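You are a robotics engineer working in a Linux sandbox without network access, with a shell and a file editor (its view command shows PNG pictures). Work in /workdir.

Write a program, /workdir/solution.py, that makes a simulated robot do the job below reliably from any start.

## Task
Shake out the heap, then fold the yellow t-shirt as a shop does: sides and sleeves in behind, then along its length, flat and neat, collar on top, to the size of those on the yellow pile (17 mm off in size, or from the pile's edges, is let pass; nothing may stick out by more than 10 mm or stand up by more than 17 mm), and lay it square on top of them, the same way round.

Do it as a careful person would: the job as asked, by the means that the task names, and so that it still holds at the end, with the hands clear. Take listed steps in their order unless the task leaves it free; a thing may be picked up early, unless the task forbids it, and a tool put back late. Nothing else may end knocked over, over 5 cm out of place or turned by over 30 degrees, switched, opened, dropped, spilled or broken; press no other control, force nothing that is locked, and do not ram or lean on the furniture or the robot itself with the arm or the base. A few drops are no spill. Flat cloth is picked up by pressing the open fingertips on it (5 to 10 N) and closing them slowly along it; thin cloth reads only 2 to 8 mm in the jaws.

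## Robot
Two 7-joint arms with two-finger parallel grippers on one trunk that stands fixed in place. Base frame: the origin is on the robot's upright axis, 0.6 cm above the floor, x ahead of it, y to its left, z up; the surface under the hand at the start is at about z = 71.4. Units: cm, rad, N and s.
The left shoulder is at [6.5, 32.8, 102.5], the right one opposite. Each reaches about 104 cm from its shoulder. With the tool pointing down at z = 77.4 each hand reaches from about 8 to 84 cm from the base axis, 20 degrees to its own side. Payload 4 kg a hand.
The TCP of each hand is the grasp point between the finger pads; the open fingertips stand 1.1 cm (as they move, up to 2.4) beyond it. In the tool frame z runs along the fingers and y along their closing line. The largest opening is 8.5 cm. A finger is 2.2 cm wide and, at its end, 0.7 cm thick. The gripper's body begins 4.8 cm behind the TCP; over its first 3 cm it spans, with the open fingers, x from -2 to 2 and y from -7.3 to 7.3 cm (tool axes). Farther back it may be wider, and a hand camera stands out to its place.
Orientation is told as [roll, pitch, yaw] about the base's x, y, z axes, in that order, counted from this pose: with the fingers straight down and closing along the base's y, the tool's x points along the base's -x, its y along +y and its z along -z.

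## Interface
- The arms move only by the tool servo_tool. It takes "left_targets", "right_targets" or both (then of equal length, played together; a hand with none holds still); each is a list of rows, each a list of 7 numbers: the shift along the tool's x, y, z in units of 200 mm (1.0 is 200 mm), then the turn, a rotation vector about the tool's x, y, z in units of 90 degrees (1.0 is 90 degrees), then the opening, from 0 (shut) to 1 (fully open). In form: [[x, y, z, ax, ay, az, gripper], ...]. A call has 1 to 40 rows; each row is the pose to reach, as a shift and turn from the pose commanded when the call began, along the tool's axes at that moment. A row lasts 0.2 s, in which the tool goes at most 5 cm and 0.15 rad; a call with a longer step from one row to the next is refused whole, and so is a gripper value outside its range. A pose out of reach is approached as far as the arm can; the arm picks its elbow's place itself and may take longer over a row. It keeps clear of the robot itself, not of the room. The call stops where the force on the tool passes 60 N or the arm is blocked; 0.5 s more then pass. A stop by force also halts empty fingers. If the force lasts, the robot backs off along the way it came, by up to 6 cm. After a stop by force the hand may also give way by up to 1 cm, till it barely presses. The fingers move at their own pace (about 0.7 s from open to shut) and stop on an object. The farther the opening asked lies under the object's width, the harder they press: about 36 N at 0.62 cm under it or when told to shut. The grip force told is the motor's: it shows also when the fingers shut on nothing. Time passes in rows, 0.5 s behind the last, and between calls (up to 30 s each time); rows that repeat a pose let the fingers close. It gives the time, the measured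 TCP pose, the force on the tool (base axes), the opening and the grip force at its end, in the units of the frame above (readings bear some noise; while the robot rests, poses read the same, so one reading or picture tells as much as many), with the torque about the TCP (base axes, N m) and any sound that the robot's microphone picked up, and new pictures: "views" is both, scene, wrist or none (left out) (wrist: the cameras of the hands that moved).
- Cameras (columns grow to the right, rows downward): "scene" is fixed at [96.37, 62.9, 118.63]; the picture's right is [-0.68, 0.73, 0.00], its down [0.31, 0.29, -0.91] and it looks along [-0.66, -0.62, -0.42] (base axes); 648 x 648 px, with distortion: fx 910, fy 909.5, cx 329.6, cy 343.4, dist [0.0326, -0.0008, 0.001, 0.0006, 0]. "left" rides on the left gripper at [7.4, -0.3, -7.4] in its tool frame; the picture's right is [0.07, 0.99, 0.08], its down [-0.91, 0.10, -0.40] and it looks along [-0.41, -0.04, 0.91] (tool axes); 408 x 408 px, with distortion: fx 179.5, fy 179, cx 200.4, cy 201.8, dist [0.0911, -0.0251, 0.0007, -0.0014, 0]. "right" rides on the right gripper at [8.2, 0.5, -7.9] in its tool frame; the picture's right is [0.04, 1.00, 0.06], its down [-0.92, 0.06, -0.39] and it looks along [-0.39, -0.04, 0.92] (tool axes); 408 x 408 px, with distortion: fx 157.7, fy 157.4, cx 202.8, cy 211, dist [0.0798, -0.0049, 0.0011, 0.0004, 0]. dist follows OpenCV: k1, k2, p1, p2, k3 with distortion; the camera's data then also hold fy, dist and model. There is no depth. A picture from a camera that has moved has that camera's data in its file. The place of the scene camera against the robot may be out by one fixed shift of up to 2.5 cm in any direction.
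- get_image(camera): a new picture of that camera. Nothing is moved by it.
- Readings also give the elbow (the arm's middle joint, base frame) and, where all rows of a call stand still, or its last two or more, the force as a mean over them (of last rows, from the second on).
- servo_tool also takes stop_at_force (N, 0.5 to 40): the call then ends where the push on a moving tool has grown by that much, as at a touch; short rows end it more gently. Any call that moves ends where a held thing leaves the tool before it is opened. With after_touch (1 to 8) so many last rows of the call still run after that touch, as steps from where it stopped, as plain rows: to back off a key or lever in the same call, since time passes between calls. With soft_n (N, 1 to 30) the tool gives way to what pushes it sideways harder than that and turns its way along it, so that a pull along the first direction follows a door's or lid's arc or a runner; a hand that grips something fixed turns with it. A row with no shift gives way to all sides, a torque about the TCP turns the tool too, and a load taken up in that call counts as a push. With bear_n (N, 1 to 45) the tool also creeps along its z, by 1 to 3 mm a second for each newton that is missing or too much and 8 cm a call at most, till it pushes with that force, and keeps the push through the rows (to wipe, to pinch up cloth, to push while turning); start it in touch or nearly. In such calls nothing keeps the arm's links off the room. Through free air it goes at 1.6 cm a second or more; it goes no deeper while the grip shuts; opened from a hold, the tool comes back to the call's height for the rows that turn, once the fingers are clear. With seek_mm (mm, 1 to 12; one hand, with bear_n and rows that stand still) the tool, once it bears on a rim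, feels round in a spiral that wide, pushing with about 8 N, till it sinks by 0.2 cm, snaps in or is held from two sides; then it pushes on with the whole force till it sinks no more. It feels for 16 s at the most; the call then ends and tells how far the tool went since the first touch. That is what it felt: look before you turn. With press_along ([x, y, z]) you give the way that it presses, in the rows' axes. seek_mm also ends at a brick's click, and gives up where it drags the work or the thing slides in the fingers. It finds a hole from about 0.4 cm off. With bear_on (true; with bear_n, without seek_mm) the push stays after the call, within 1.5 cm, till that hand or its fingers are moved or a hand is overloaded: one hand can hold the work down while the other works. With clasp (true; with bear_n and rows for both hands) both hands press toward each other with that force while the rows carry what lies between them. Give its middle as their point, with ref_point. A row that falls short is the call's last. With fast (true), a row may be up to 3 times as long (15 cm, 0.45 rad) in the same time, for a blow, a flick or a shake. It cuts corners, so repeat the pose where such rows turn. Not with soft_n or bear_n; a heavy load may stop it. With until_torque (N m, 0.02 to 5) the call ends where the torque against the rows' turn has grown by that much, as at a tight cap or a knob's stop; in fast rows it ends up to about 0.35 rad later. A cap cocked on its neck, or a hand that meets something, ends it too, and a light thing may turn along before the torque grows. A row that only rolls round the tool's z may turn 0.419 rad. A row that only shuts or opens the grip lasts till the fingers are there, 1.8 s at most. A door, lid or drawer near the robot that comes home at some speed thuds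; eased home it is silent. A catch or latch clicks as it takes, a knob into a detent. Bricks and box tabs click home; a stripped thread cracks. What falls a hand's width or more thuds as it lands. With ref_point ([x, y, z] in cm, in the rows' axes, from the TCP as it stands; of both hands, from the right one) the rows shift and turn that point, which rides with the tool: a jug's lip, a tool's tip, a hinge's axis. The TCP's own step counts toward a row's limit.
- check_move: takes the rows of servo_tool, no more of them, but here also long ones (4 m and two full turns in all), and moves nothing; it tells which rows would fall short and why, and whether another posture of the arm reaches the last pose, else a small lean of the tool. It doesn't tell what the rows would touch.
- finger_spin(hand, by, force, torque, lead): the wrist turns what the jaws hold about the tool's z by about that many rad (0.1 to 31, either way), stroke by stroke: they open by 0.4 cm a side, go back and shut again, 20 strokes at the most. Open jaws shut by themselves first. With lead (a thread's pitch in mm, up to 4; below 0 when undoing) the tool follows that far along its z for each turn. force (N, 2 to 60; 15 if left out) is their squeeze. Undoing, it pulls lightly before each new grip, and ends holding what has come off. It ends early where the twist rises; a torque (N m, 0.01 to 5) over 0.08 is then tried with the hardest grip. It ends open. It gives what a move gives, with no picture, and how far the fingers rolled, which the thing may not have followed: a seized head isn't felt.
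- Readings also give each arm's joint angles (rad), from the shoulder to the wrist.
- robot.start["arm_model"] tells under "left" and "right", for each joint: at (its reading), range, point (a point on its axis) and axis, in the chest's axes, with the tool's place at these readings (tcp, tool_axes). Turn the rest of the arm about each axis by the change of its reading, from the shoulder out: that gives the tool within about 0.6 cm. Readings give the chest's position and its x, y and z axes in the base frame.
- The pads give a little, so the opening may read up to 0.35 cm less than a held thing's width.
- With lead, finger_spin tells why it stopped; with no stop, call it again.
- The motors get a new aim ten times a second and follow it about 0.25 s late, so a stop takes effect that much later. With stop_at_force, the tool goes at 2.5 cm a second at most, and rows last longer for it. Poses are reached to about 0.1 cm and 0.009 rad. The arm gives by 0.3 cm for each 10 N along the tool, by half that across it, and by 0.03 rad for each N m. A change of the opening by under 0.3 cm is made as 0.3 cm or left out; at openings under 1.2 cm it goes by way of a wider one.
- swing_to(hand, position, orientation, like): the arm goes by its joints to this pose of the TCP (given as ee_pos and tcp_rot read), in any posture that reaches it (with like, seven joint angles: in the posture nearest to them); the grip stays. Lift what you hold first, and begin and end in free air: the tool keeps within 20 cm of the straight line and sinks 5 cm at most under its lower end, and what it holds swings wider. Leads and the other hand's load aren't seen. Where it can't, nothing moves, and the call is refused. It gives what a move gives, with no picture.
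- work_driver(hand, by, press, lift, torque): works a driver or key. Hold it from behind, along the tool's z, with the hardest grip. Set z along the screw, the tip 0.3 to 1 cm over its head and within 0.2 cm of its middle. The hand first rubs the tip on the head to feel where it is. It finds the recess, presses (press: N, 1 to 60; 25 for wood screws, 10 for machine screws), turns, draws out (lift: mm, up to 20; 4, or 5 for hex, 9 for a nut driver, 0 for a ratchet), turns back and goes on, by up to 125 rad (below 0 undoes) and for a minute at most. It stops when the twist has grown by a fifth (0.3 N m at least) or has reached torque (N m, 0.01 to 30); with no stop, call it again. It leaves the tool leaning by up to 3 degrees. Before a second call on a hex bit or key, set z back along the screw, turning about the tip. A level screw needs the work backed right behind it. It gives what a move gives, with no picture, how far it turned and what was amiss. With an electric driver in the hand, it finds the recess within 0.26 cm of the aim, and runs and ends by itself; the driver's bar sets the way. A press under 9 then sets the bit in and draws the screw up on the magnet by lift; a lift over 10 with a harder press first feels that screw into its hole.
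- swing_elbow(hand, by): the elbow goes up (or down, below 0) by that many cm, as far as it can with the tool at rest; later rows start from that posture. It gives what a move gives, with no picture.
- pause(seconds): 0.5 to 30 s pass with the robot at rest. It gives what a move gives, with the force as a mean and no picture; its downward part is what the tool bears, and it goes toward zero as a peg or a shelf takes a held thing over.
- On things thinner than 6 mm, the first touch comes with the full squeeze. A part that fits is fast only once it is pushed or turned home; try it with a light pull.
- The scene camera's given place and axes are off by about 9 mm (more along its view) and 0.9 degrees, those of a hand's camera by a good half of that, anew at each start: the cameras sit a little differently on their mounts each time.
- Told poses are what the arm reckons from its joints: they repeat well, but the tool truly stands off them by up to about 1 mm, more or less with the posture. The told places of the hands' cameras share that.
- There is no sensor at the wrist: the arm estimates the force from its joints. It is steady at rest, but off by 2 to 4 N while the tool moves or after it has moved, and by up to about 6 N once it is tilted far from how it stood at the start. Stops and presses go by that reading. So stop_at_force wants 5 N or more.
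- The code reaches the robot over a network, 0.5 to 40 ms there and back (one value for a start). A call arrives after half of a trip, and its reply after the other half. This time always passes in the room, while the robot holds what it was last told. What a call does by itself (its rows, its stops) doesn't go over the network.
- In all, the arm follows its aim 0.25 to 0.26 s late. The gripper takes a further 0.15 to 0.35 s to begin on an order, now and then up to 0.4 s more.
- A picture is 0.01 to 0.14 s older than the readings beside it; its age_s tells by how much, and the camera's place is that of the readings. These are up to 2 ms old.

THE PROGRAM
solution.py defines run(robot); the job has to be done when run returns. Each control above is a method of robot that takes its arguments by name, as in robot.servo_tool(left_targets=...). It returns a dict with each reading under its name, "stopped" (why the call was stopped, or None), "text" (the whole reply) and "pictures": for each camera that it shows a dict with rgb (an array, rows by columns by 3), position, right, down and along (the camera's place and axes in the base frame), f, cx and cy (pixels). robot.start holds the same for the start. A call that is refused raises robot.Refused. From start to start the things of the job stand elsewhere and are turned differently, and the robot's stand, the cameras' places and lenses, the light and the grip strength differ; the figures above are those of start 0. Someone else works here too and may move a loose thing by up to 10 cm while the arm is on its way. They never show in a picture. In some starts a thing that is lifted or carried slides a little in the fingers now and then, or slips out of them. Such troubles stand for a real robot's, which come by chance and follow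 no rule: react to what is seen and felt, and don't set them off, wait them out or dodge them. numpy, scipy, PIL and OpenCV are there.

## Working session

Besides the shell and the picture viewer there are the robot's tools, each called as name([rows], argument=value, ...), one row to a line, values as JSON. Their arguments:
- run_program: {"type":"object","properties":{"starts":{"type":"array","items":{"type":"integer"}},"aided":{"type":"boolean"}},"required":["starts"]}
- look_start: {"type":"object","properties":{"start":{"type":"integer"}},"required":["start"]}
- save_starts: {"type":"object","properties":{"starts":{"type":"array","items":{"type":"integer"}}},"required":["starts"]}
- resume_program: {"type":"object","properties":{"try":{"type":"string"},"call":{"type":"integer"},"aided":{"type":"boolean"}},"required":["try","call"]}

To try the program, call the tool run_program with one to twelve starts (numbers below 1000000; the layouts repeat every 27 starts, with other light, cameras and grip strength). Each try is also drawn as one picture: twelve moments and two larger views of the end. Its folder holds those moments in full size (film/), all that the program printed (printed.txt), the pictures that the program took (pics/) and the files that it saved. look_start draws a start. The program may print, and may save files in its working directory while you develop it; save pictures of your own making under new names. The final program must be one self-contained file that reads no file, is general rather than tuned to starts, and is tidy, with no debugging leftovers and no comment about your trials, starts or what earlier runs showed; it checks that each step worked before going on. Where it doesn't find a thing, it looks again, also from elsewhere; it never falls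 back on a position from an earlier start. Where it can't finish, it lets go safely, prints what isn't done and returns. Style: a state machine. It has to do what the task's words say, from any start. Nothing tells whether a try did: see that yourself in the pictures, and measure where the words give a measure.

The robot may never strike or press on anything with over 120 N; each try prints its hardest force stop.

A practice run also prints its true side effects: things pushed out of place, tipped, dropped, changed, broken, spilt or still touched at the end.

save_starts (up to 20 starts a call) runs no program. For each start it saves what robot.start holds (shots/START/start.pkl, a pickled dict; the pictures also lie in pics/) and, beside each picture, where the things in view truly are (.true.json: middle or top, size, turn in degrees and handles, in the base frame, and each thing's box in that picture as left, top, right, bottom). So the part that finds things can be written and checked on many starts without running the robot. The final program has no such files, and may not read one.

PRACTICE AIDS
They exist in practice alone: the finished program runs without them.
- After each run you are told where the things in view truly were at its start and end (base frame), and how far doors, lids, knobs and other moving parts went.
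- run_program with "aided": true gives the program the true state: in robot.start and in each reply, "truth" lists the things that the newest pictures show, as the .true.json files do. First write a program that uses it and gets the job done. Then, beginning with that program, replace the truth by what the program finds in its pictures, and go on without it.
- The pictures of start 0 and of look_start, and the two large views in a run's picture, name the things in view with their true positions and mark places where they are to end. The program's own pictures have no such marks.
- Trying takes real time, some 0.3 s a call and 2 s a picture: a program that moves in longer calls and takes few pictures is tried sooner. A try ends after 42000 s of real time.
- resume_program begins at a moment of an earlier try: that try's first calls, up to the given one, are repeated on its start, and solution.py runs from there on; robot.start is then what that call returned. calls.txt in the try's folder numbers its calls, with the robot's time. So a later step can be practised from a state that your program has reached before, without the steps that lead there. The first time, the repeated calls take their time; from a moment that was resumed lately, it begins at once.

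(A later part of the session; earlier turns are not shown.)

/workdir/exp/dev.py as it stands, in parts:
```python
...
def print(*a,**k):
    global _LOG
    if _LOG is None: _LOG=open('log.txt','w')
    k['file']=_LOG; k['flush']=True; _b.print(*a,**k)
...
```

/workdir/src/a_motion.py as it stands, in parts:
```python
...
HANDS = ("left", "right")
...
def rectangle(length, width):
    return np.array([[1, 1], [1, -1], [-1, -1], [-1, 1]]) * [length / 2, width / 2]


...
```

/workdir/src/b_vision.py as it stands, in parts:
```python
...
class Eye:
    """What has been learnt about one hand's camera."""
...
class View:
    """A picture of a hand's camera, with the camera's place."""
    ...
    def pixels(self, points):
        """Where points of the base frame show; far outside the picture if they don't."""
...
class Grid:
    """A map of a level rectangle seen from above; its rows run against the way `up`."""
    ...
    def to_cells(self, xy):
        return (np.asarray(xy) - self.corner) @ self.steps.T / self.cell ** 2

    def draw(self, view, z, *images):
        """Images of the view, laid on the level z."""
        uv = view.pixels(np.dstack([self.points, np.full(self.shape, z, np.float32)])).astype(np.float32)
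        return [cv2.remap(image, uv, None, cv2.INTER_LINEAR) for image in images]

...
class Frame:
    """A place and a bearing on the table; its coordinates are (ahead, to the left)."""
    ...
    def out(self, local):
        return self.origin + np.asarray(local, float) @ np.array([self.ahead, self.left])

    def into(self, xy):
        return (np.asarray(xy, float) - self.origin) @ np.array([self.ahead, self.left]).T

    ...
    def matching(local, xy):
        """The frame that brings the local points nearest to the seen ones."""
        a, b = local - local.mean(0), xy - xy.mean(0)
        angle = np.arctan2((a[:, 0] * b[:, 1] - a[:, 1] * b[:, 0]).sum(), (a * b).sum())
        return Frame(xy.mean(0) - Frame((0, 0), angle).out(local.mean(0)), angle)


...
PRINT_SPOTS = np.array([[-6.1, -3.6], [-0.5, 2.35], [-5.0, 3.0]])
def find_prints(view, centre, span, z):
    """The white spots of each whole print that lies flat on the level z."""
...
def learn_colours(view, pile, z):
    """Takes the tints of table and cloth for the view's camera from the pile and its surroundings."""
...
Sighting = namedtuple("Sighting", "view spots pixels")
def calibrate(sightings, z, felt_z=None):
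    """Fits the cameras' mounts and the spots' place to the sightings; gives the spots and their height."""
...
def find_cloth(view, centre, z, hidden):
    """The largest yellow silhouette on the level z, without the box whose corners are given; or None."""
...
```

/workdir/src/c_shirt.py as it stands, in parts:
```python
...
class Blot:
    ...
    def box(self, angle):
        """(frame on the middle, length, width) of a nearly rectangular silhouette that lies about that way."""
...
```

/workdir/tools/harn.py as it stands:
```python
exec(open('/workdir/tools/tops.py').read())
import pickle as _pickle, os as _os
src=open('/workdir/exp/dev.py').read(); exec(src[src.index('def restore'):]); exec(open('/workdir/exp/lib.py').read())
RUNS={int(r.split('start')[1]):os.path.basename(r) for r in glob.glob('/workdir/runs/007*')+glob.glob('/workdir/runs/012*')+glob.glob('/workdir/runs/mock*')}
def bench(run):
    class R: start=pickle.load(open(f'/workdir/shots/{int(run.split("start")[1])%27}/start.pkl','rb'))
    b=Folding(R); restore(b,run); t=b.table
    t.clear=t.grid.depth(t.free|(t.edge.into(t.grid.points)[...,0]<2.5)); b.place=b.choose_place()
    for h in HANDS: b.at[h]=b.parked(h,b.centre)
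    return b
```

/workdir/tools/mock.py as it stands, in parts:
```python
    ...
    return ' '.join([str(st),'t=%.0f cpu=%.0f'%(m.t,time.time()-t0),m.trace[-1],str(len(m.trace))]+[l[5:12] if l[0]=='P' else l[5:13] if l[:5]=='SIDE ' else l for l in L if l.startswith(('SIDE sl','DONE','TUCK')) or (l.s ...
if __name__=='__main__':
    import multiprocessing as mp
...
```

run_program(starts=[162,163,164,165,166,167,168,169,170,171,172,173])

```text
start 162: the program ran to its end; ended at 381 s after 182 calls; force stops 0; side effects: none; picture: runs/029_start162/film.png
truly, at the start (base frame, cm): yellow t-shirt middle [66.7, 17.1, 74.7], its own corners (two of the hem, then the upper outer ends) [[68.9, 20.1, 71.5], [69.6, 15.3, 71.6], [66.9, 10.8, 71.5], [59.6, 23.9, 71.5]], the middle of its top edge [66.5, 12.3, 74.8], 19% lying open
truly, at the end (base frame, cm): yellow t-shirt middle [70.8, -29.5, 77.1], its own corners (two of the hem, then the upper outer ends) [[76.2, -25.9, 77.0], [79.8, -32.3, 77.5], [75.4, -25.4, 78.8], [74.6, -35.7, 76.6]], the middle of its top edge [81.6, -27.9, 75.9], 26% lying open; welcome tray middle [67.3, 55.0, 72.6], turned -96.0 degrees
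    0 s: survey
   80 s: sort_out
   85 s: pick_up
   97 s: shake_out
  145 s: spread
  166 s: sort_out
  170 s: lift_by_tips
  185 s: spread
  206 s: sort_out
  212 s: lift_by_hem
  244 s: sort_out
  248 s: fold_first_side
  271 s: fold_second_side
  304 s: fold_length
  337 s: stack
  370 s: check
         22.3 x 17.8 cm, 0.1 over the pile's edges, sticks out by 0.3, stands up by 1.1
  379 s: finish
Done: the shirt lies folded on the pile.

start 163: the program ran to its end; ended at 359 s after 175 calls; force stops 0; side effects: none; picture: runs/029_start163/film.png
truly, at the start (base frame, cm): yellow t-shirt middle [66.6, 26.9, 74.0], its own corners (two of the hem, then the upper outer ends) [[64.8, 34.6, 71.2], [66.6, 29.4, 71.2], [73.4, 21.3, 71.2], [57.4, 27.8, 71.2]], the middle of its top edge [70.4, 20.9, 72.8], 20% lying open
truly, at the end (base frame, cm): yellow t-shirt middle [73.0, -14.5, 76.7], its own corners (two of the hem, then the upper outer ends) [[81.5, -9.1, 76.6], [80.4, -18.7, 76.8], [78.4, -10.9, 77.2], [76.3, -16.5, 75.9]], the middle of its top edge [84.3, -11.8, 75.4], 30% lying open; welcome tray middle [55.0, 69.6, 72.2], turned -84.0 degrees
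    0 s: survey
   80 s: sort_out
   83 s: pick_up
   96 s: shake_out
  150 s: spread
  171 s: sort_out
  175 s: lift_by_hem
  226 s: sort_out
  230 s: fold_first_side
  256 s: fold_second_side
  285 s: fold_length
  306 s: stack
  343 s: check
         23.3 x 19.0 cm, 1.1 over the pile's edges, sticks out by 0.7, stands up by 0.6
  352 s: finish
Done: the shirt lies folded on the pile.

start 164: the program ran to its end; ended at 375 s after 186 calls; force stops 0; side effects: none; picture: runs/029_start164/film.png
truly, at the start (base frame, cm): yellow t-shirt middle [54.2, 41.7, 75.6], its own corners (two of the hem, then the upper outer ends) [[51.4, 39.6, 72.9], [51.6, 42.4, 73.3], [50.5, 52.4, 73.8], [62.4, 38.9, 72.9]], the middle of its top edge [54.8, 44.7, 78.8], 19% lying open; welcome tray middle [43.5, 76.7, 74.0], turned -74.0 degrees; brandy flask middle [64.6, 72.1, 77.7], turned -67.0 degrees; brandy flask middle [63.1, 80.5, 77.7], turned -78.0 degrees; folded yellow t-shirt middle [71.8, 5.3, 75.9], turned -67.0 degrees; brandy flask middle [69.5, 78.1, 77.7], turned -68.0 degrees; folded yellow t-shirt middle [71.6, 6.3, 73.8], turned -70.0 degrees
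truly, at the end (base frame, cm): yellow t-shirt middle [71.2, 5.0, 78.2], its own corners (two of the hem, then the upper outer ends) [[79.1, 9.8, 77.7], [82.2, 3.5, 77.5], [79.2, -0.1, 78.3], [76.9, 4.5, 78.1]], the middle of its top edge [81.6, 9.1, 77.1], 27% lying open; welcome tray middle [43.5, 76.7, 74.0], turned -74.0 degrees
    0 s: survey
   76 s: sort_out
   79 s: pick_up
   91 s: shake_out
  141 s: spread
  166 s: sort_out
  171 s: lift_by_tips
  185 s: spread
  206 s: sort_out
  210 s: lift_by_hem
  242 s: sort_out
  246 s: fold_first_side
  274 s: fold_second_side
  304 s: fold_length
  324 s: stack
  364 s: check
         22.8 x 18.3 cm, 1.1 over the pile's edges, sticks out by 0.5, stands up by 0.5
  371 s: finish
Done: the shirt lies folded on the pile.

start 165: the program ran to its end; ended at 468 s after 225 calls; force stops 0; side effects: none; picture: runs/029_start165/film.png
truly, at the start (base frame, cm): yellow t-shirt middle [62.3, 23.3, 75.6], its own corners (two of the hem, then the upper outer ends) [[64.6, 28.0, 72.8], [65.9, 23.0, 72.9], [63.0, 16.7, 72.7], [55.6, 27.5, 72.7]], the middle of its top edge [62.1, 17.9, 75.4], 19% lying open; welcome tray middle [59.4, 63.2, 73.8], turned -89.0 degrees; brandy flask middle [78.7, 53.4, 77.5], turned -83.0 degrees; brandy flask middle [78.5, 65.1, 77.5], turned -89.0 degrees; folded yellow t-shirt middle [61.0, -15.4, 75.8], turned -59.0 degrees; folded yellow t-shirt middle [60.6, -15.6, 73.6], turned -62.0 degrees; brandy flask middle [78.1, 73.0, 77.5], turned -114.0 degrees; brandy flask middle [85.2, 65.1, 77.5], turned -89.0 degrees
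truly, at the end (base frame, cm): yellow t-shirt middle [60.6, -15.7, 78.1], its own corners (two of the hem, then the upper outer ends) [[64.8, -5.9, 77.2], [68.8, -16.2, 78.5], [65.1, -12.3, 80.0], [66.0, -13.8, 78.8]], the middle of its top edge [70.7, -10.4, 77.0], 29% lying open; welcome tray middle [59.4, 63.2, 73.8], turned -89.0 degrees; folded yellow t-shirt middle [61.0, -15.4, 75.8], turned -59.0 degrees; folded yellow t-shirt middle [60.6, -15.6, 73.6], turned -62.0 degrees
    0 s: survey
   77 s: sort_out
   81 s: pick_up
   93 s: shake_out
  143 s: spread
  166 s: sort_out
  170 s: pick_up
  183 s: shake_out
  232 s: spread
  255 s: sort_out
  259 s: lift_by_tips
  273 s: spread
  294 s: sort_out
  299 s: lift_by_hem
  330 s: sort_out
  334 s: fold_first_side
  360 s: fold_second_side
  393 s: fold_length
  425 s: stack
  457 s: check
         23.3 x 18.4 cm, 0.5 over the pile's edges, sticks out by 0.6, stands up by 1.1
  466 s: finish
Done: the shirt lies folded on the pile.

start 166: the program ran to its end; ended at 832 s after 377 calls; force stops 0; side effects: none; picture: runs/029_start166/film.png
truly, at the start (base frame, cm): yellow t-shirt middle [63.8, 26.1, 75.9], its own corners (two of the hem, then the upper outer ends) [[68.8, 27.6, 72.8], [67.6, 30.0, 72.8], [58.3, 21.4, 72.8], [73.1, 25.9, 72.8]], the middle of its top edge [65.0, 25.4, 72.9], 19% lying open; folded yellow t-shirt middle [61.5, -5.5, 75.8], turned -55.0 degrees; folded yellow t-shirt middle [61.1, -5.6, 73.7], turned -58.0 degrees; welcome tray middle [53.1, 69.0, 73.9], turned -84.0 degrees
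truly, at the end (base frame, cm): yellow t-shirt middle [60.6, -5.9, 78.3], its own corners (two of the hem, then the upper outer ends) [[65.7, 2.5, 77.8], [68.7, -4.8, 78.3], [62.8, -0.1, 79.2], [66.6, -8.4, 78.0]], the middle of its top edge [68.6, 2.1, 77.0], 28% lying open; welcome tray middle [53.1, 69.0, 73.9], turned -84.0 degrees
    0 s: survey
   78 s: sort_out
   82 s: pick_up
   94 s: shake_out
  143 s: spread
  166 s: sort_out
  170 s: pick_up
  180 s: shake_out
  232 s: spread
  252 s: sort_out
  256 s: lift_by_hem
  286 s: change_corners
  297 s: lift_by_hem
  330 s: sort_out
  334 s: fold_first_side
  358 s: fold_second_side
  386 s: fold_length
  411 s: stack
  442 s: check
         23.3 x 18.6 cm, 0.8 over the pile's edges, sticks out by 0.8, stands up by 0.5
  452 s: take_back
         the shirt didn't lie neatly on the pile
  464 s: recover
  473 s: sort_out
  477 s: pick_up
  486 s: shake_out
  535 s: spread
  557 s: sort_out
  560 s: lift_by_tips
  575 s: spread
  595 s: sort_out
  600 s: lift_by_hem
  630 s: sort_out
  635 s: lift_by_hem
  663 s: change_corners
  676 s: lift_by_hem
  708 s: sort_out
  713 s: fold_first_side
  740 s: fold_second_side
  764 s: fold_length
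  789 s: stack
  821 s: check
         23.6 x 18.0 cm, 0.9 over the pile's edges, sticks out by 0.5, stands up by 0.6
  830 s: finish
Done: the shirt lies folded on the pile.

start 167: the program ran to its end; ended at 398 s after 181 calls; force stops 0; side effects: none; picture: runs/029_start167/film.png
truly, at the start (base frame, cm): yellow t-shirt middle [70.7, -23.9, 75.7], its own corners (two of the hem, then the upper outer ends) [[65.6, -23.6, 72.7], [70.1, -21.1, 75.4], [71.0, -34.3, 72.7], [66.8, -17.8, 72.7]], the middle of its top edge [77.7, -30.6, 73.1], 18% lying open; folded yellow t-shirt middle [43.8, -45.8, 75.7], turned -95.0 degrees; folded yellow t-shirt middle [43.4, -45.6, 73.6], turned -98.0 degrees
truly, at the end (base frame, cm): yellow t-shirt middle [42.0, -45.5, 78.1], its own corners (two of the hem, then the upper outer ends) [[54.4, -38.3, 77.3], [53.4, -49.5, 78.3], [46.8, -47.9, 78.2], [44.5, -37.0, 77.8]], the middle of its top edge [51.3, -46.3, 79.1], 28% lying open; folded yellow t-shirt middle [43.8, -45.8, 75.7], turned -95.0 degrees; folded yellow t-shirt middle [43.4, -45.6, 73.6], turned -98.0 degrees
    0 s: survey
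   85 s: sort_out
   89 s: pick_up
   98 s: shake_out
  146 s: spread
  169 s: sort_out
  174 s: lift_by_hem
  208 s: change_corners
  233 s: lift_by_hem
  264 s: sort_out
  269 s: fold_first_side
  294 s: fold_second_side
  320 s: fold_length
  352 s: stack
  386 s: check
         23.2 x 18.1 cm, 0.9 over the pile's edges, sticks out by 0.7, stands up by 0.8
  396 s: finish
Done: the shirt lies folded on the pile.

start 168: the program ran to its end; ended at 1257 s after 581 calls; force stops 0; side effects: none; picture: runs/029_start168/film.png
truly, at the start (base frame, cm): yellow t-shirt middle [63.0, 19.2, 74.7], its own corners (two of the hem, then the upper outer ends) [[66.0, 21.6, 71.6], [66.9, 18.7, 73.3], [57.5, 14.7, 71.6], [74.7, 14.3, 71.6]], the middle of its top edge [62.3, 11.1, 72.0], 22% lying open; folded yellow t-shirt middle [68.2, -18.0, 74.6], turned -95.0 degrees; folded yellow t-shirt middle [68.0, -18.1, 72.4], turned -98.0 degrees
truly, at the end (base frame, cm): yellow t-shirt middle [66.6, -17.7, 77.1], its own corners (two of the hem, then the upper outer ends) [[75.4, -16.0, 77.5], [72.5, -23.4, 76.7], [72.5, -15.0, 78.0], [68.0, -23.0, 77.5]], the middle of its top edge [78.4, -17.4, 75.8], 28% lying open; welcome tray middle [51.9, 66.8, 72.6], turned -80.0 degrees
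    0 s: survey
   76 s: sort_out
   80 s: pick_up
   88 s: shake_out
  132 s: spread
  151 s: sort_out
  155 s: lift_by_hem
  186 s: sort_out
  191 s: fold_first_side
         the first side doesn't lie neatly
  213 s: recover
  215 s: sort_out
  217 s: pick_up
  228 s: shake_out
  275 s: spread
  294 s: sort_out
  298 s: lift_by_tips
  320 s: spread
  338 s: sort_out
  342 s: lift_by_tips
  350 s: spread
  370 s: sort_out
  373 s: lift_by_hem
  399 s: sort_out
  404 s: lift_by_hem
  454 s: change_corners
  460 s: lift_by_hem
  501 s: sort_out
  506 s: lift_by_hem
  544 s: sort_out
  548 s: lift_by_hem
  579 s: sort_out
  584 s: lift_by_hem
  612 s: sort_out
  616 s: lift_by_hem
  616 s: pick_up
  626 s: shake_out
  675 s: spread
  696 s: sort_out
  700 s: lift_by_hem
  731 s: sort_out
  736 s: fold_first_side
         the first side doesn't lie neatly
  758 s: recover
  760 s: sort_out
  762 s: pick_up
  775 s: shake_out
  823 s: spread
  843 s: sort_out
  847 s: lift_by_hem
  878 s: sort_out
  882 s: lift_by_hem
  911 s: sort_out
  916 s: lift_by_hem
  943 s: sort_out
  948 s: lift_by_hem
  977 s: sort_out
  982 s: pick_up
  990 s: shake_out
 1040 s: spread
 1059 s: sort_out
 1063 s: lift_by_tips
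 1077 s: spread
 1098 s: sort_out
 1102 s: lift_by_hem
 1128 s: sort_out
 1132 s: fold_first_side
 1158 s: fold_second_side
 1190 s: fold_length
 1215 s: stack
 1247 s: check
         23.7 x 18.2 cm, 0.7 over the pile's edges, sticks out by 0.3, stands up by 0.8
 1255 s: finish
Done: the shirt lies folded on the pile.

start 169: the program ran to its end; ended at 443 s after 204 calls; force stops 0; side effects: none; picture: runs/029_start169/film.png
truly, at the start (base frame, cm): yellow t-shirt middle [66.0, 29.2, 75.5], its own corners (two of the hem, then the upper outer ends) [[66.7, 36.1, 72.5], [69.7, 31.3, 72.5], [62.6, 24.7, 72.9], [63.0, 33.1, 72.5]], the middle of its top edge [63.5, 18.0, 73.0], 21% lying open; welcome tray middle [50.3, 66.9, 73.6], turned -81.0 degrees; brandy flask middle [70.3, 73.1, 77.3], turned -66.0 degrees; brandy flask middle [77.0, 65.9, 77.3], turned -142.0 degrees; folded yellow t-shirt middle [65.1, -18.8, 75.5], turned -83.0 degrees; brandy flask middle [77.6, 72.0, 77.3], turned -71.0 degrees; folded yellow t-shirt middle [64.9, -18.6, 73.4], turned -85.0 degrees
truly, at the end (base frame, cm): yellow t-shirt middle [64.6, -18.9, 77.8], its own corners (two of the hem, then the upper outer ends) [[72.8, -14.8, 78.2], [74.4, -22.0, 77.2], [72.4, -19.8, 77.2], [69.2, -16.2, 77.4]], the middle of its top edge [75.1, -16.3, 76.8], 28% lying open; welcome tray middle [50.3, 66.9, 73.6], turned -81.0 degrees; folded yellow t-shirt middle [65.1, -18.8, 75.5], turned -83.0 degrees; folded yellow t-shirt middle [64.9, -18.6, 73.4], turned -85.0 degrees
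    0 s: survey
   81 s: sort_out
   84 s: pick_up
   91 s: shake_out
  145 s: spread
  168 s: sort_out
  172 s: lift_by_tips
  186 s: spread
  204 s: sort_out
  209 s: lift_by_hem
  239 s: sort_out
  244 s: lift_by_hem
  273 s: change_corners
  279 s: lift_by_hem
  308 s: sort_out
  313 s: fold_first_side
  335 s: fold_second_side
  361 s: fold_length
  400 s: stack
  431 s: check
         23.3 x 18.3 cm, 0.7 over the pile's edges, sticks out by 0.6, stands up by 0.6
  440 s: finish
Done: the shirt lies folded on the pile.

start 170: the program ran to its end; ended at 662 s after 314 calls; force stops 0; side effects: none; picture: runs/029_start170/film.png
truly, at the start (base frame, cm): yellow t-shirt middle [59.7, 27.9, 73.4], its own corners (two of the hem, then the upper outer ends) [[58.2, 37.4, 71.4], [60.9, 33.4, 72.8], [48.8, 34.3, 72.9], [69.1, 21.1, 71.3]], the middle of its top edge [53.9, 35.4, 71.3], 25% lying open; welcome tray middle [55.3, 67.8, 72.4], turned -84.0 degrees; folded yellow t-shirt middle [66.6, -4.4, 74.3], turned -108.0 degrees; folded yellow t-shirt middle [66.3, -3.6, 72.2], turned -111.0 degrees
truly, at the end (base frame, cm): yellow t-shirt middle [65.7, -4.2, 76.6], its own corners (two of the hem, then the upper outer ends) [[75.1, -3.5, 76.3], [72.3, -10.4, 76.2], [72.5, -5.9, 76.3], [70.0, -3.6, 76.7]], the middle of its top edge [76.4, -7.3, 75.6], 28% lying open; welcome tray middle [55.3, 67.8, 72.4], turned -84.0 degrees
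    0 s: survey
   77 s: sort_out
   81 s: pick_up
   91 s: shake_out
  138 s: spread
  159 s: sort_out
  164 s: lift_by_hem
  198 s: sort_out
  202 s: fold_first_side
  226 s: fold_second_side
  255 s: fold_length
  276 s: stack
  309 s: check
         23.0 x 18.5 cm, 1.4 over the pile's edges, sticks out by 0.7, stands up by 0.7
  318 s: take_back
         the shirt didn't lie neatly on the pile
  327 s: recover
  336 s: sort_out
  340 s: pick_up
  350 s: shake_out
  392 s: spread
  413 s: sort_out
  417 s: lift_by_tips
  431 s: spread
  452 s: sort_out
  458 s: lift_by_hem
  487 s: change_corners
  492 s: lift_by_hem
  523 s: sort_out
  528 s: fold_first_side
  550 s: fold_second_side
  586 s: fold_length
  618 s: stack
  651 s: check
         23.3 x 17.9 cm, 0.3 over the pile's edges, sticks out by 0.5, stands up by 1.0
  660 s: finish
Done: the shirt lies folded on the pile.

start 171: the program ran to its end; ended at 317 s after 162 calls; force stops 0; side effects: none; picture: runs/029_start171/film.png
truly, at the start (base frame, cm): yellow t-shirt middle [64.7, 12.3, 74.5], its own corners (two of the hem, then the upper outer ends) [[62.3, 5.9, 71.8], [65.1, 10.6, 73.3], [71.8, 3.2, 71.8], [58.0, 23.7, 71.8]], the middle of its top edge [72.5, 13.0, 72.0], 24% lying open; folded yellow t-shirt middle [57.9, -26.3, 74.8], turned -104.0 degrees; folded yellow t-shirt middle [57.7, -26.4, 72.7], turned -106.0 degrees; welcome tray middle [58.8, 53.5, 72.9], turned -98.0 degrees; brandy flask middle [81.0, 49.5, 76.6], turned -117.0 degrees
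truly, at the end (base frame, cm): yellow t-shirt middle [57.1, -26.5, 77.2], its own corners (two of the hem, then the upper outer ends) [[65.7, -26.9, 78.2], [64.2, -31.3, 76.9], [62.8, -27.9, 78.9], [59.9, -29.6, 76.9]], the middle of its top edge [67.9, -29.3, 76.3], 29% lying open; welcome tray middle [58.8, 53.5, 72.9], turned -98.0 degrees; folded yellow t-shirt middle [57.9, -26.3, 74.8], turned -104.0 degrees; folded yellow t-shirt middle [57.7, -26.4, 72.7], turned -106.0 degrees
    0 s: survey
   81 s: sort_out
   85 s: pick_up
   94 s: shake_out
  141 s: spread
  160 s: sort_out
  164 s: lift_by_hem
  194 s: sort_out
  199 s: fold_first_side
  228 s: fold_second_side
  254 s: fold_length
  274 s: stack
  306 s: check
         23.2 x 18.9 cm, 0.8 over the pile's edges, sticks out by 0.5, stands up by 1.0
  316 s: finish
Done: the shirt lies folded on the pile.

start 172: the program ran to its end; ended at 380 s after 181 calls; force stops 0; side effects: none; picture: runs/029_start172/film.png
truly, at the start (base frame, cm): yellow t-shirt middle [65.6, 29.6, 74.3], its own corners (two of the hem, then the upper outer ends) [[68.8, 34.5, 71.4], [69.3, 28.7, 73.7], [57.5, 31.4, 71.4], [69.1, 23.6, 71.4]], the middle of its top edge [55.9, 26.2, 72.0], 20% lying open; folded yellow t-shirt middle [65.6, -11.0, 74.4], turned -70.0 degrees; folded yellow t-shirt middle [65.4, -10.0, 72.3], turned -72.0 degrees
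truly, at the end (base frame, cm): yellow t-shirt middle [64.4, -11.4, 76.8], its own corners (two of the hem, then the upper outer ends) [[72.4, -5.2, 77.3], [72.2, -13.5, 77.3], [66.4, -6.4, 77.0], [68.7, -14.3, 77.0]], the middle of its top edge [75.4, -7.6, 75.6], 28% lying open; welcome tray middle [48.3, 71.5, 72.5], turned -80.0 degrees
    0 s: survey
   80 s: sort_out
   83 s: pick_up
   95 s: shake_out
  149 s: spread
  172 s: sort_out
  176 s: lift_by_tips
  191 s: spread
  210 s: sort_out
  214 s: lift_by_hem
  247 s: sort_out
  251 s: fold_first_side
  279 s: fold_second_side
  313 s: fold_length
  338 s: stack
  369 s: check
         23.0 x 18.7 cm, 0.3 over the pile's edges, sticks out by 0.2, stands up by 0.6
  378 s: finish
Done: the shirt lies folded on the pile.

start 173: the program ran to its end; ended at 611 s after 288 calls; force stops 0; side effects: none; picture: runs/029_start173/film.png
truly, at the start (base frame, cm): yellow t-shirt middle [59.0, 11.2, 75.3], its own corners (two of the hem, then the upper outer ends) [[60.7, 22.2, 72.5], [59.0, 16.3, 72.5], [61.4, 3.6, 72.5], [49.3, 13.2, 72.5]], the middle of its top edge [61.9, 4.1, 74.1], 22% lying open; folded yellow t-shirt middle [67.1, -21.1, 75.5], turned -94.0 degrees; folded yellow t-shirt middle [66.9, -21.0, 73.3], turned -96.0 degrees; welcome tray middle [58.0, 54.5, 73.5], turned -86.0 degrees
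truly, at the end (base frame, cm): yellow t-shirt middle [66.4, -21.0, 77.8], its own corners (two of the hem, then the upper outer ends) [[76.4, -15.3, 77.1], [75.4, -26.6, 77.6], [71.7, -22.5, 78.8], [70.3, -21.6, 77.6]], the middle of its top edge [77.4, -22.2, 76.7], 29% lying open; welcome tray middle [58.0, 54.5, 73.5], turned -86.0 degrees; folded yellow t-shirt middle [67.1, -21.1, 75.5], turned -94.0 degrees
    0 s: survey
   77 s: sort_out
   81 s: pick_up
  106 s: shake_out
  156 s: spread
  176 s: sort_out
  180 s: lift_by_hem
  210 s: sort_out
  215 s: pick_up
  224 s: shake_out
  276 s: spread
  295 s: sort_out
  299 s: lift_by_hem
  331 s: sort_out
  335 s: lift_by_hem
  368 s: sort_out
  372 s: pick_up
  381 s: shake_out
  432 s: spread
  451 s: sort_out
  455 s: lift_by_hem
  486 s: sort_out
  491 s: fold_first_side
  519 s: fold_second_side
  548 s: fold_length
  568 s: stack
  600 s: check
         22.9 x 19.2 cm, 0.8 over the pile's edges, sticks out by 0.4, stands up by 1.0
  609 s: finish
Done: the shirt lies folded on the pile.
```

```bash
cd /workdir && cp solution.py old/solution_029.py && ls runs/029_start162 runs/029_start162/film && ls runs/029_start162/pics | tail -8 && cat runs/029_start162/printed.txt | tail -3 && tail -5 runs/029_start162/calls.txt
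```

```text
runs/029_start162:
calls.txt
film
film.png
pics
printed.txt
solution.py

runs/029_start162/film:
00_0s.png
01_20s.png
02_51s.png
03_71s.png
04_89s.png
05_118s.png
06_145s.png
07_185s.png
08_219s.png
09_259s.png
10_329s.png
11_381s.png
197_left.json
197_left.png
211_right.json
211_right.png
214_right.json
214_right.png
217_right.json
217_right.png
         22.3 x 17.8 cm, 0.1 over the pile's edges, sticks out by 0.3, stands up by 1.1
  379 s: finish
Done: the shirt lies folded on the pile.
178 376.5 s get_image
179 378.2 s servo_tool
180 379.2 s pause
181 379.2 s get_image
182 381.5 s servo_tool
```

View /workdir/runs/029_start162/film.png

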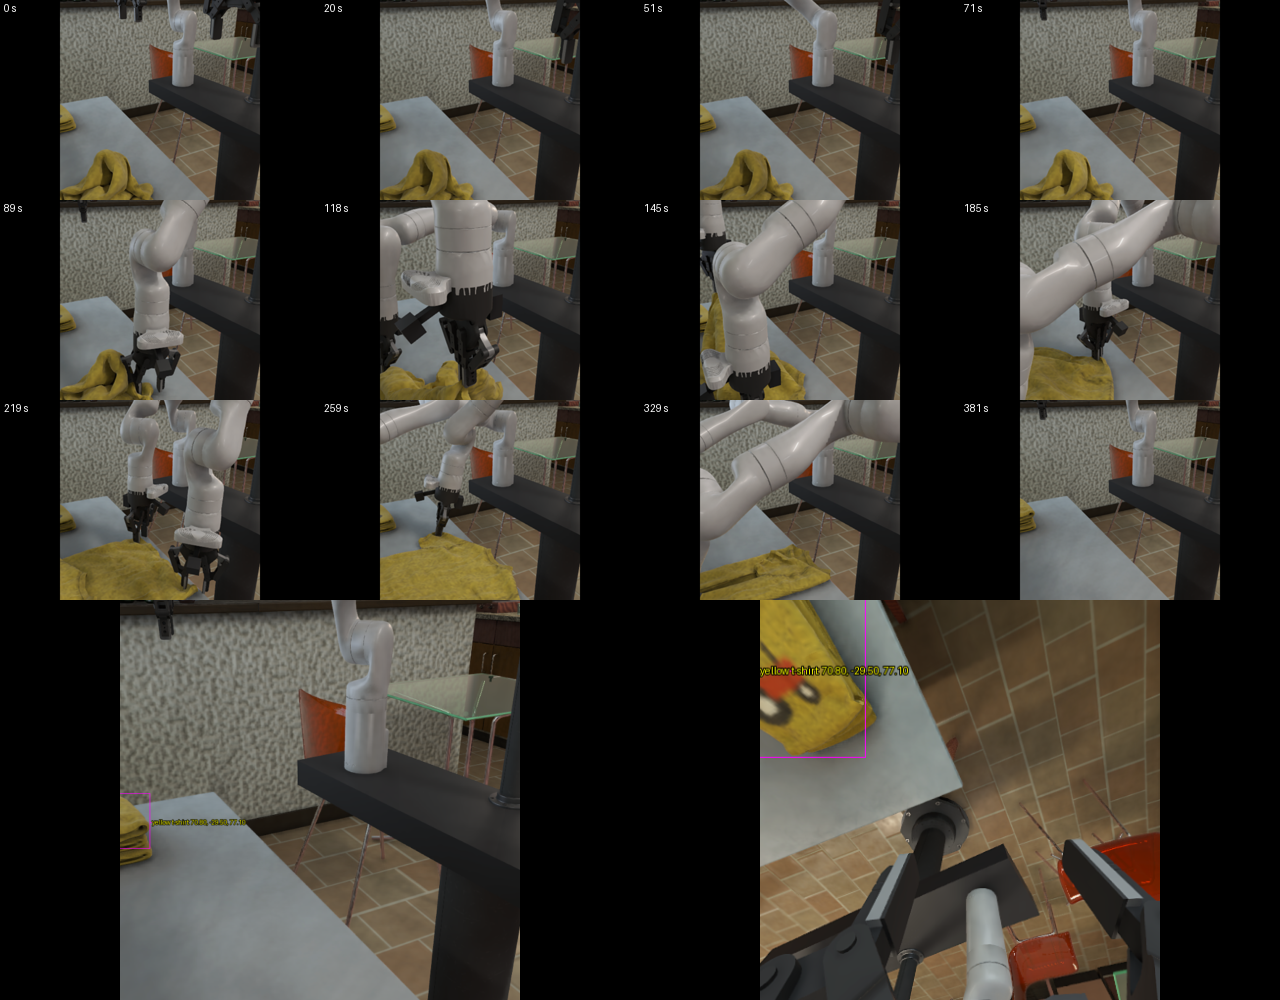

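```bash
cd /workdir && cat runs/029_start162/pics/211_right.json; echo; ls runs/029_start162/pics/*.png | xargs -n1 basename | tr '\n' ' '; cat tools/finals.py
```

```text
{"position": [76.12, -28.92, 115.37], "right": [-0.0279, -0.9991, 0.0327], "down": [-0.9172, 0.0387, 0.3967], "along": [-0.3976, -0.0189, -0.9174], "f": 180.3, "cx": 213.3, "cy": 202.9, "fy": 180.8, "dist": [0.0723, -0.013, 0.0006, -0.0026, 0], "model": "radial", "age_s": 0.026}
000_left.png 000_right.png 000_scene.png 007_left.png 011_right.png 014_left.png 018_left.png 021_left.png 025_left.png 028_left.png 032_right.png 035_right.png 039_right.png 043_right.png 046_right.png 050_right.png 053_right.png 057_left.png 066_left.png 080_right.png 094_left.png 115_left.png 139_left.png 154_left.png 166_left.png 179_left.png 194_right.png 197_left.png 211_right.png 214_right.png 217_right.png exec(open('/workdir/tools/harn.py').read())
import re
T=[]
def dent(B,top):
    hull=B.grid.depth(B.grid.fill(B.grid.hull(B.mask))); x,y=top.into(B.outline).T; d=B.grid.read(hull,B.outline)
    return [d[(x<8)&(y*s>6)].max() for s in(1,-1)]
for f in sorted(sum((glob.glob(f'/workdir/runs/{r}*/log.txt') for r in sys.argv[1:]),[])):
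    run=f.split('/')[-2]; txt=open(f).read()
    for n,res in zip(re.findall(r'STATE check (\d+)',txt),re.findall(r'RESULT (.*)',txt)):
        S=survey(run); V3=[v for v in views(run,S,int(n)+1)][:3]; v=V3[0]; P=S['P']
        B=find_cloth(v,P.origin,S['pile_z']+2,None); t,*size=B.box(P.angle)
        G,im=top(V3[0],S,(29,27),1/13,P.origin,S['pile_z']+2-S['z'],P.angle); marks(G,im,v)
        cv2.polylines(im,[G.to_cells(P.out(rectangle(22.9,18.9))).round().astype('i4')],True,(0,0,255),1)
        g=Grid(P.origin,FOLDED-2.5,.25,P.angle); u,h=np.percentile(relief(V3,g,S['pile_z']+np.arange(0,8,.1)),[50,97])-S['z']
        im=label(im,'%s #%d %.1fx%.1f dent %.1f %.1f ex %.1f'%(run[1:3]+'_'+run[9:],v.n,*size,*dent(B,t),B.excess(P,*FOLDED)))
        T.append(label(im,'usual %.1f high %.1f %s'%(u,h,'true %.1f'%(v.truth['top_z']-S['z']) if v.truth else ''),370))
sheet(T,4)
```

```bash
cd /workdir && cat tools/harn.py && cat > tools/verify.py <<'E'
# independent look at unaided runs: pile before / after, rectified, with the pile's outline
import sys,glob,json,runpy,re,numpy as np,cv2
from PIL import Image
S=runpy.run_path('/workdir/old/solution_029.py'); globals().update({k:v for k,v in S.items() if not k.startswith('__')})
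def load(f,eyes):
    p=json.load(open(f[:-3]+'json')); p['rgb']=np.array(Image.open(f).convert('RGB')); h=f[:-4].split('_')[-1]
    A=np.array([p['right'],p['down'],p['along']]).T
    T=A@np.array([[0,1,0],[-.92,0,-.39],[-.39,0,.92]])
    return View(p,eyes[h],T)
def survey(d):
    eyes={h:Eye() for h in HANDS}; fs=[f for f in sorted(glob.glob(d+'/pics/*.png'),key=lambda f:int(f.split('/')[-1].split('_')[0])) if '000_' not in f and 'scene' not in f]
    sight=[]; pile=None; z=75.4
    for f in fs[:12]:
        v=load(f,eyes)
        for sp in find_prints(v,pile.origin if pile else (60,-15),60 if pile else 100,z):
            pile=Frame.matching(PRINT_SPOTS,sp); learn_colours(v,pile,z); sight.append(Sighting(v,sp,v.pixels(np.c_[sp,[z]*3]))); v.f=f
    sp,z=calibrate(sight,z); return eyes,fs,Frame.matching(PRINT_SPOTS,sp),z,[s.view.f for s in sight]
if __name__=='__main__':
  T=[]
  for d in sys.argv[1:]:
    eyes,fs,P,z,sf=survey(d)
    before=min((load(f,eyes) for f in sf),key=lambda v:np.linalg.norm(v.position[:2]-P.origin)/(v.position[2]-z))
    V=[load(f,eyes) for f in fs[-3:]]
    G=Grid(P.origin,(30,26),1/14,P.angle)
    B0=find_cloth(before,P.origin,z-.5,None); B=find_cloth(V[0],P.origin,z+2,None)
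    b0,*s0=B0.box(P.angle); b1,*s1=B.box(P.angle)
    print(d[-8:],'pile %.1fx%.1f'%tuple(s0),'shirt %.1fx%.1f'%tuple(s1),'off',P.into(b1.origin).round(1),'turn %.1f'%np.degrees(b1.angle-P.angle))
    for v,zz,t in((before,z-.5,'before'),(V[0],z+2,'after')):
        im=G.draw(v,zz,v.rgb)[0].copy()
        cv2.polylines(im,[G.to_cells(P.out(rectangle(22.9,18.9))).round().astype('i4')],True,(0,0,255),1)
        cv2.putText(im,d[-3:]+' '+t,(4,14),0,.5,(255,255,255),1); T.append(im)
  while len(T)%4: T.append(0*T[0])
  Image.fromarray(np.vstack([np.hstack(T[i:i+4]) for i in range(0,len(T),4)])).save('/workdir/view/a.png')
E
python3 tools/verify.py runs/029_start16[2-7] && cp view/a.png view/b.png && python3 tools/verify.py runs/029_start16[89] runs/029_start17?
```

```text
exec(open('/workdir/tools/tops.py').read())
import pickle as _pickle, os as _os
src=open('/workdir/exp/dev.py').read(); exec(src[src.index('def restore'):]); exec(open('/workdir/exp/lib.py').read())
RUNS={int(r.split('start')[1]):os.path.basename(r) for r in glob.glob('/workdir/runs/007*')+glob.glob('/workdir/runs/012*')+glob.glob('/workdir/runs/mock*')}
def bench(run):
    class R: start=pickle.load(open(f'/workdir/shots/{int(run.split("start")[1])%27}/start.pkl','rb'))
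    b=Folding(R); restore(b,run); t=b.table
    t.clear=t.grid.depth(t.free|(t.edge.into(t.grid.points)[...,0]<2.5)); b.place=b.choose_place()
    for h in HANDS: b.at[h]=b.parked(h,b.centre)
    return b
start162 pile 21.9x17.8 shirt 22.3x17.9 off [-0.3  0.2] turn 1.8
start163 pile 21.8x17.5 shirt 23.2x19.0 off [-0.   0.3] turn 0.7
start164 pile 22.0x17.8 shirt 22.8x18.3 off [-0.   0.6] turn 3.0
start165 pile 21.9x17.8 shirt 23.3x18.4 off [0.4 0.1] turn -1.3
start166 pile 20.5x19.9 shirt 23.6x18.0 off [-0.2  0.5] turn 1.3
start167 pile 28.2x14.5 shirt 23.2x18.1 off [-0.4  0.3] turn 3.8
start168 pile 21.8x17.6 shirt 23.7x18.1 off [-0.3  0.3] turn 0.2
start169 pile 22.0x17.8 shirt 23.3x18.3 off [-0.   0.3] turn -0.0
start170 pile 22.2x17.9 shirt 23.3x17.9 off [-0.2 -0.1] turn -0.5
start171 pile 21.9x17.7 shirt 23.3x18.9 off [ 0.3 -0.2] turn -1.1
start172 pile 22.0x17.8 shirt 22.9x18.6 off [-0.1 -0. ] turn -1.2
start173 pile 22.1x17.8 shirt 23.0x19.2 off [ 0.2 -0.1] turn -0.7
```

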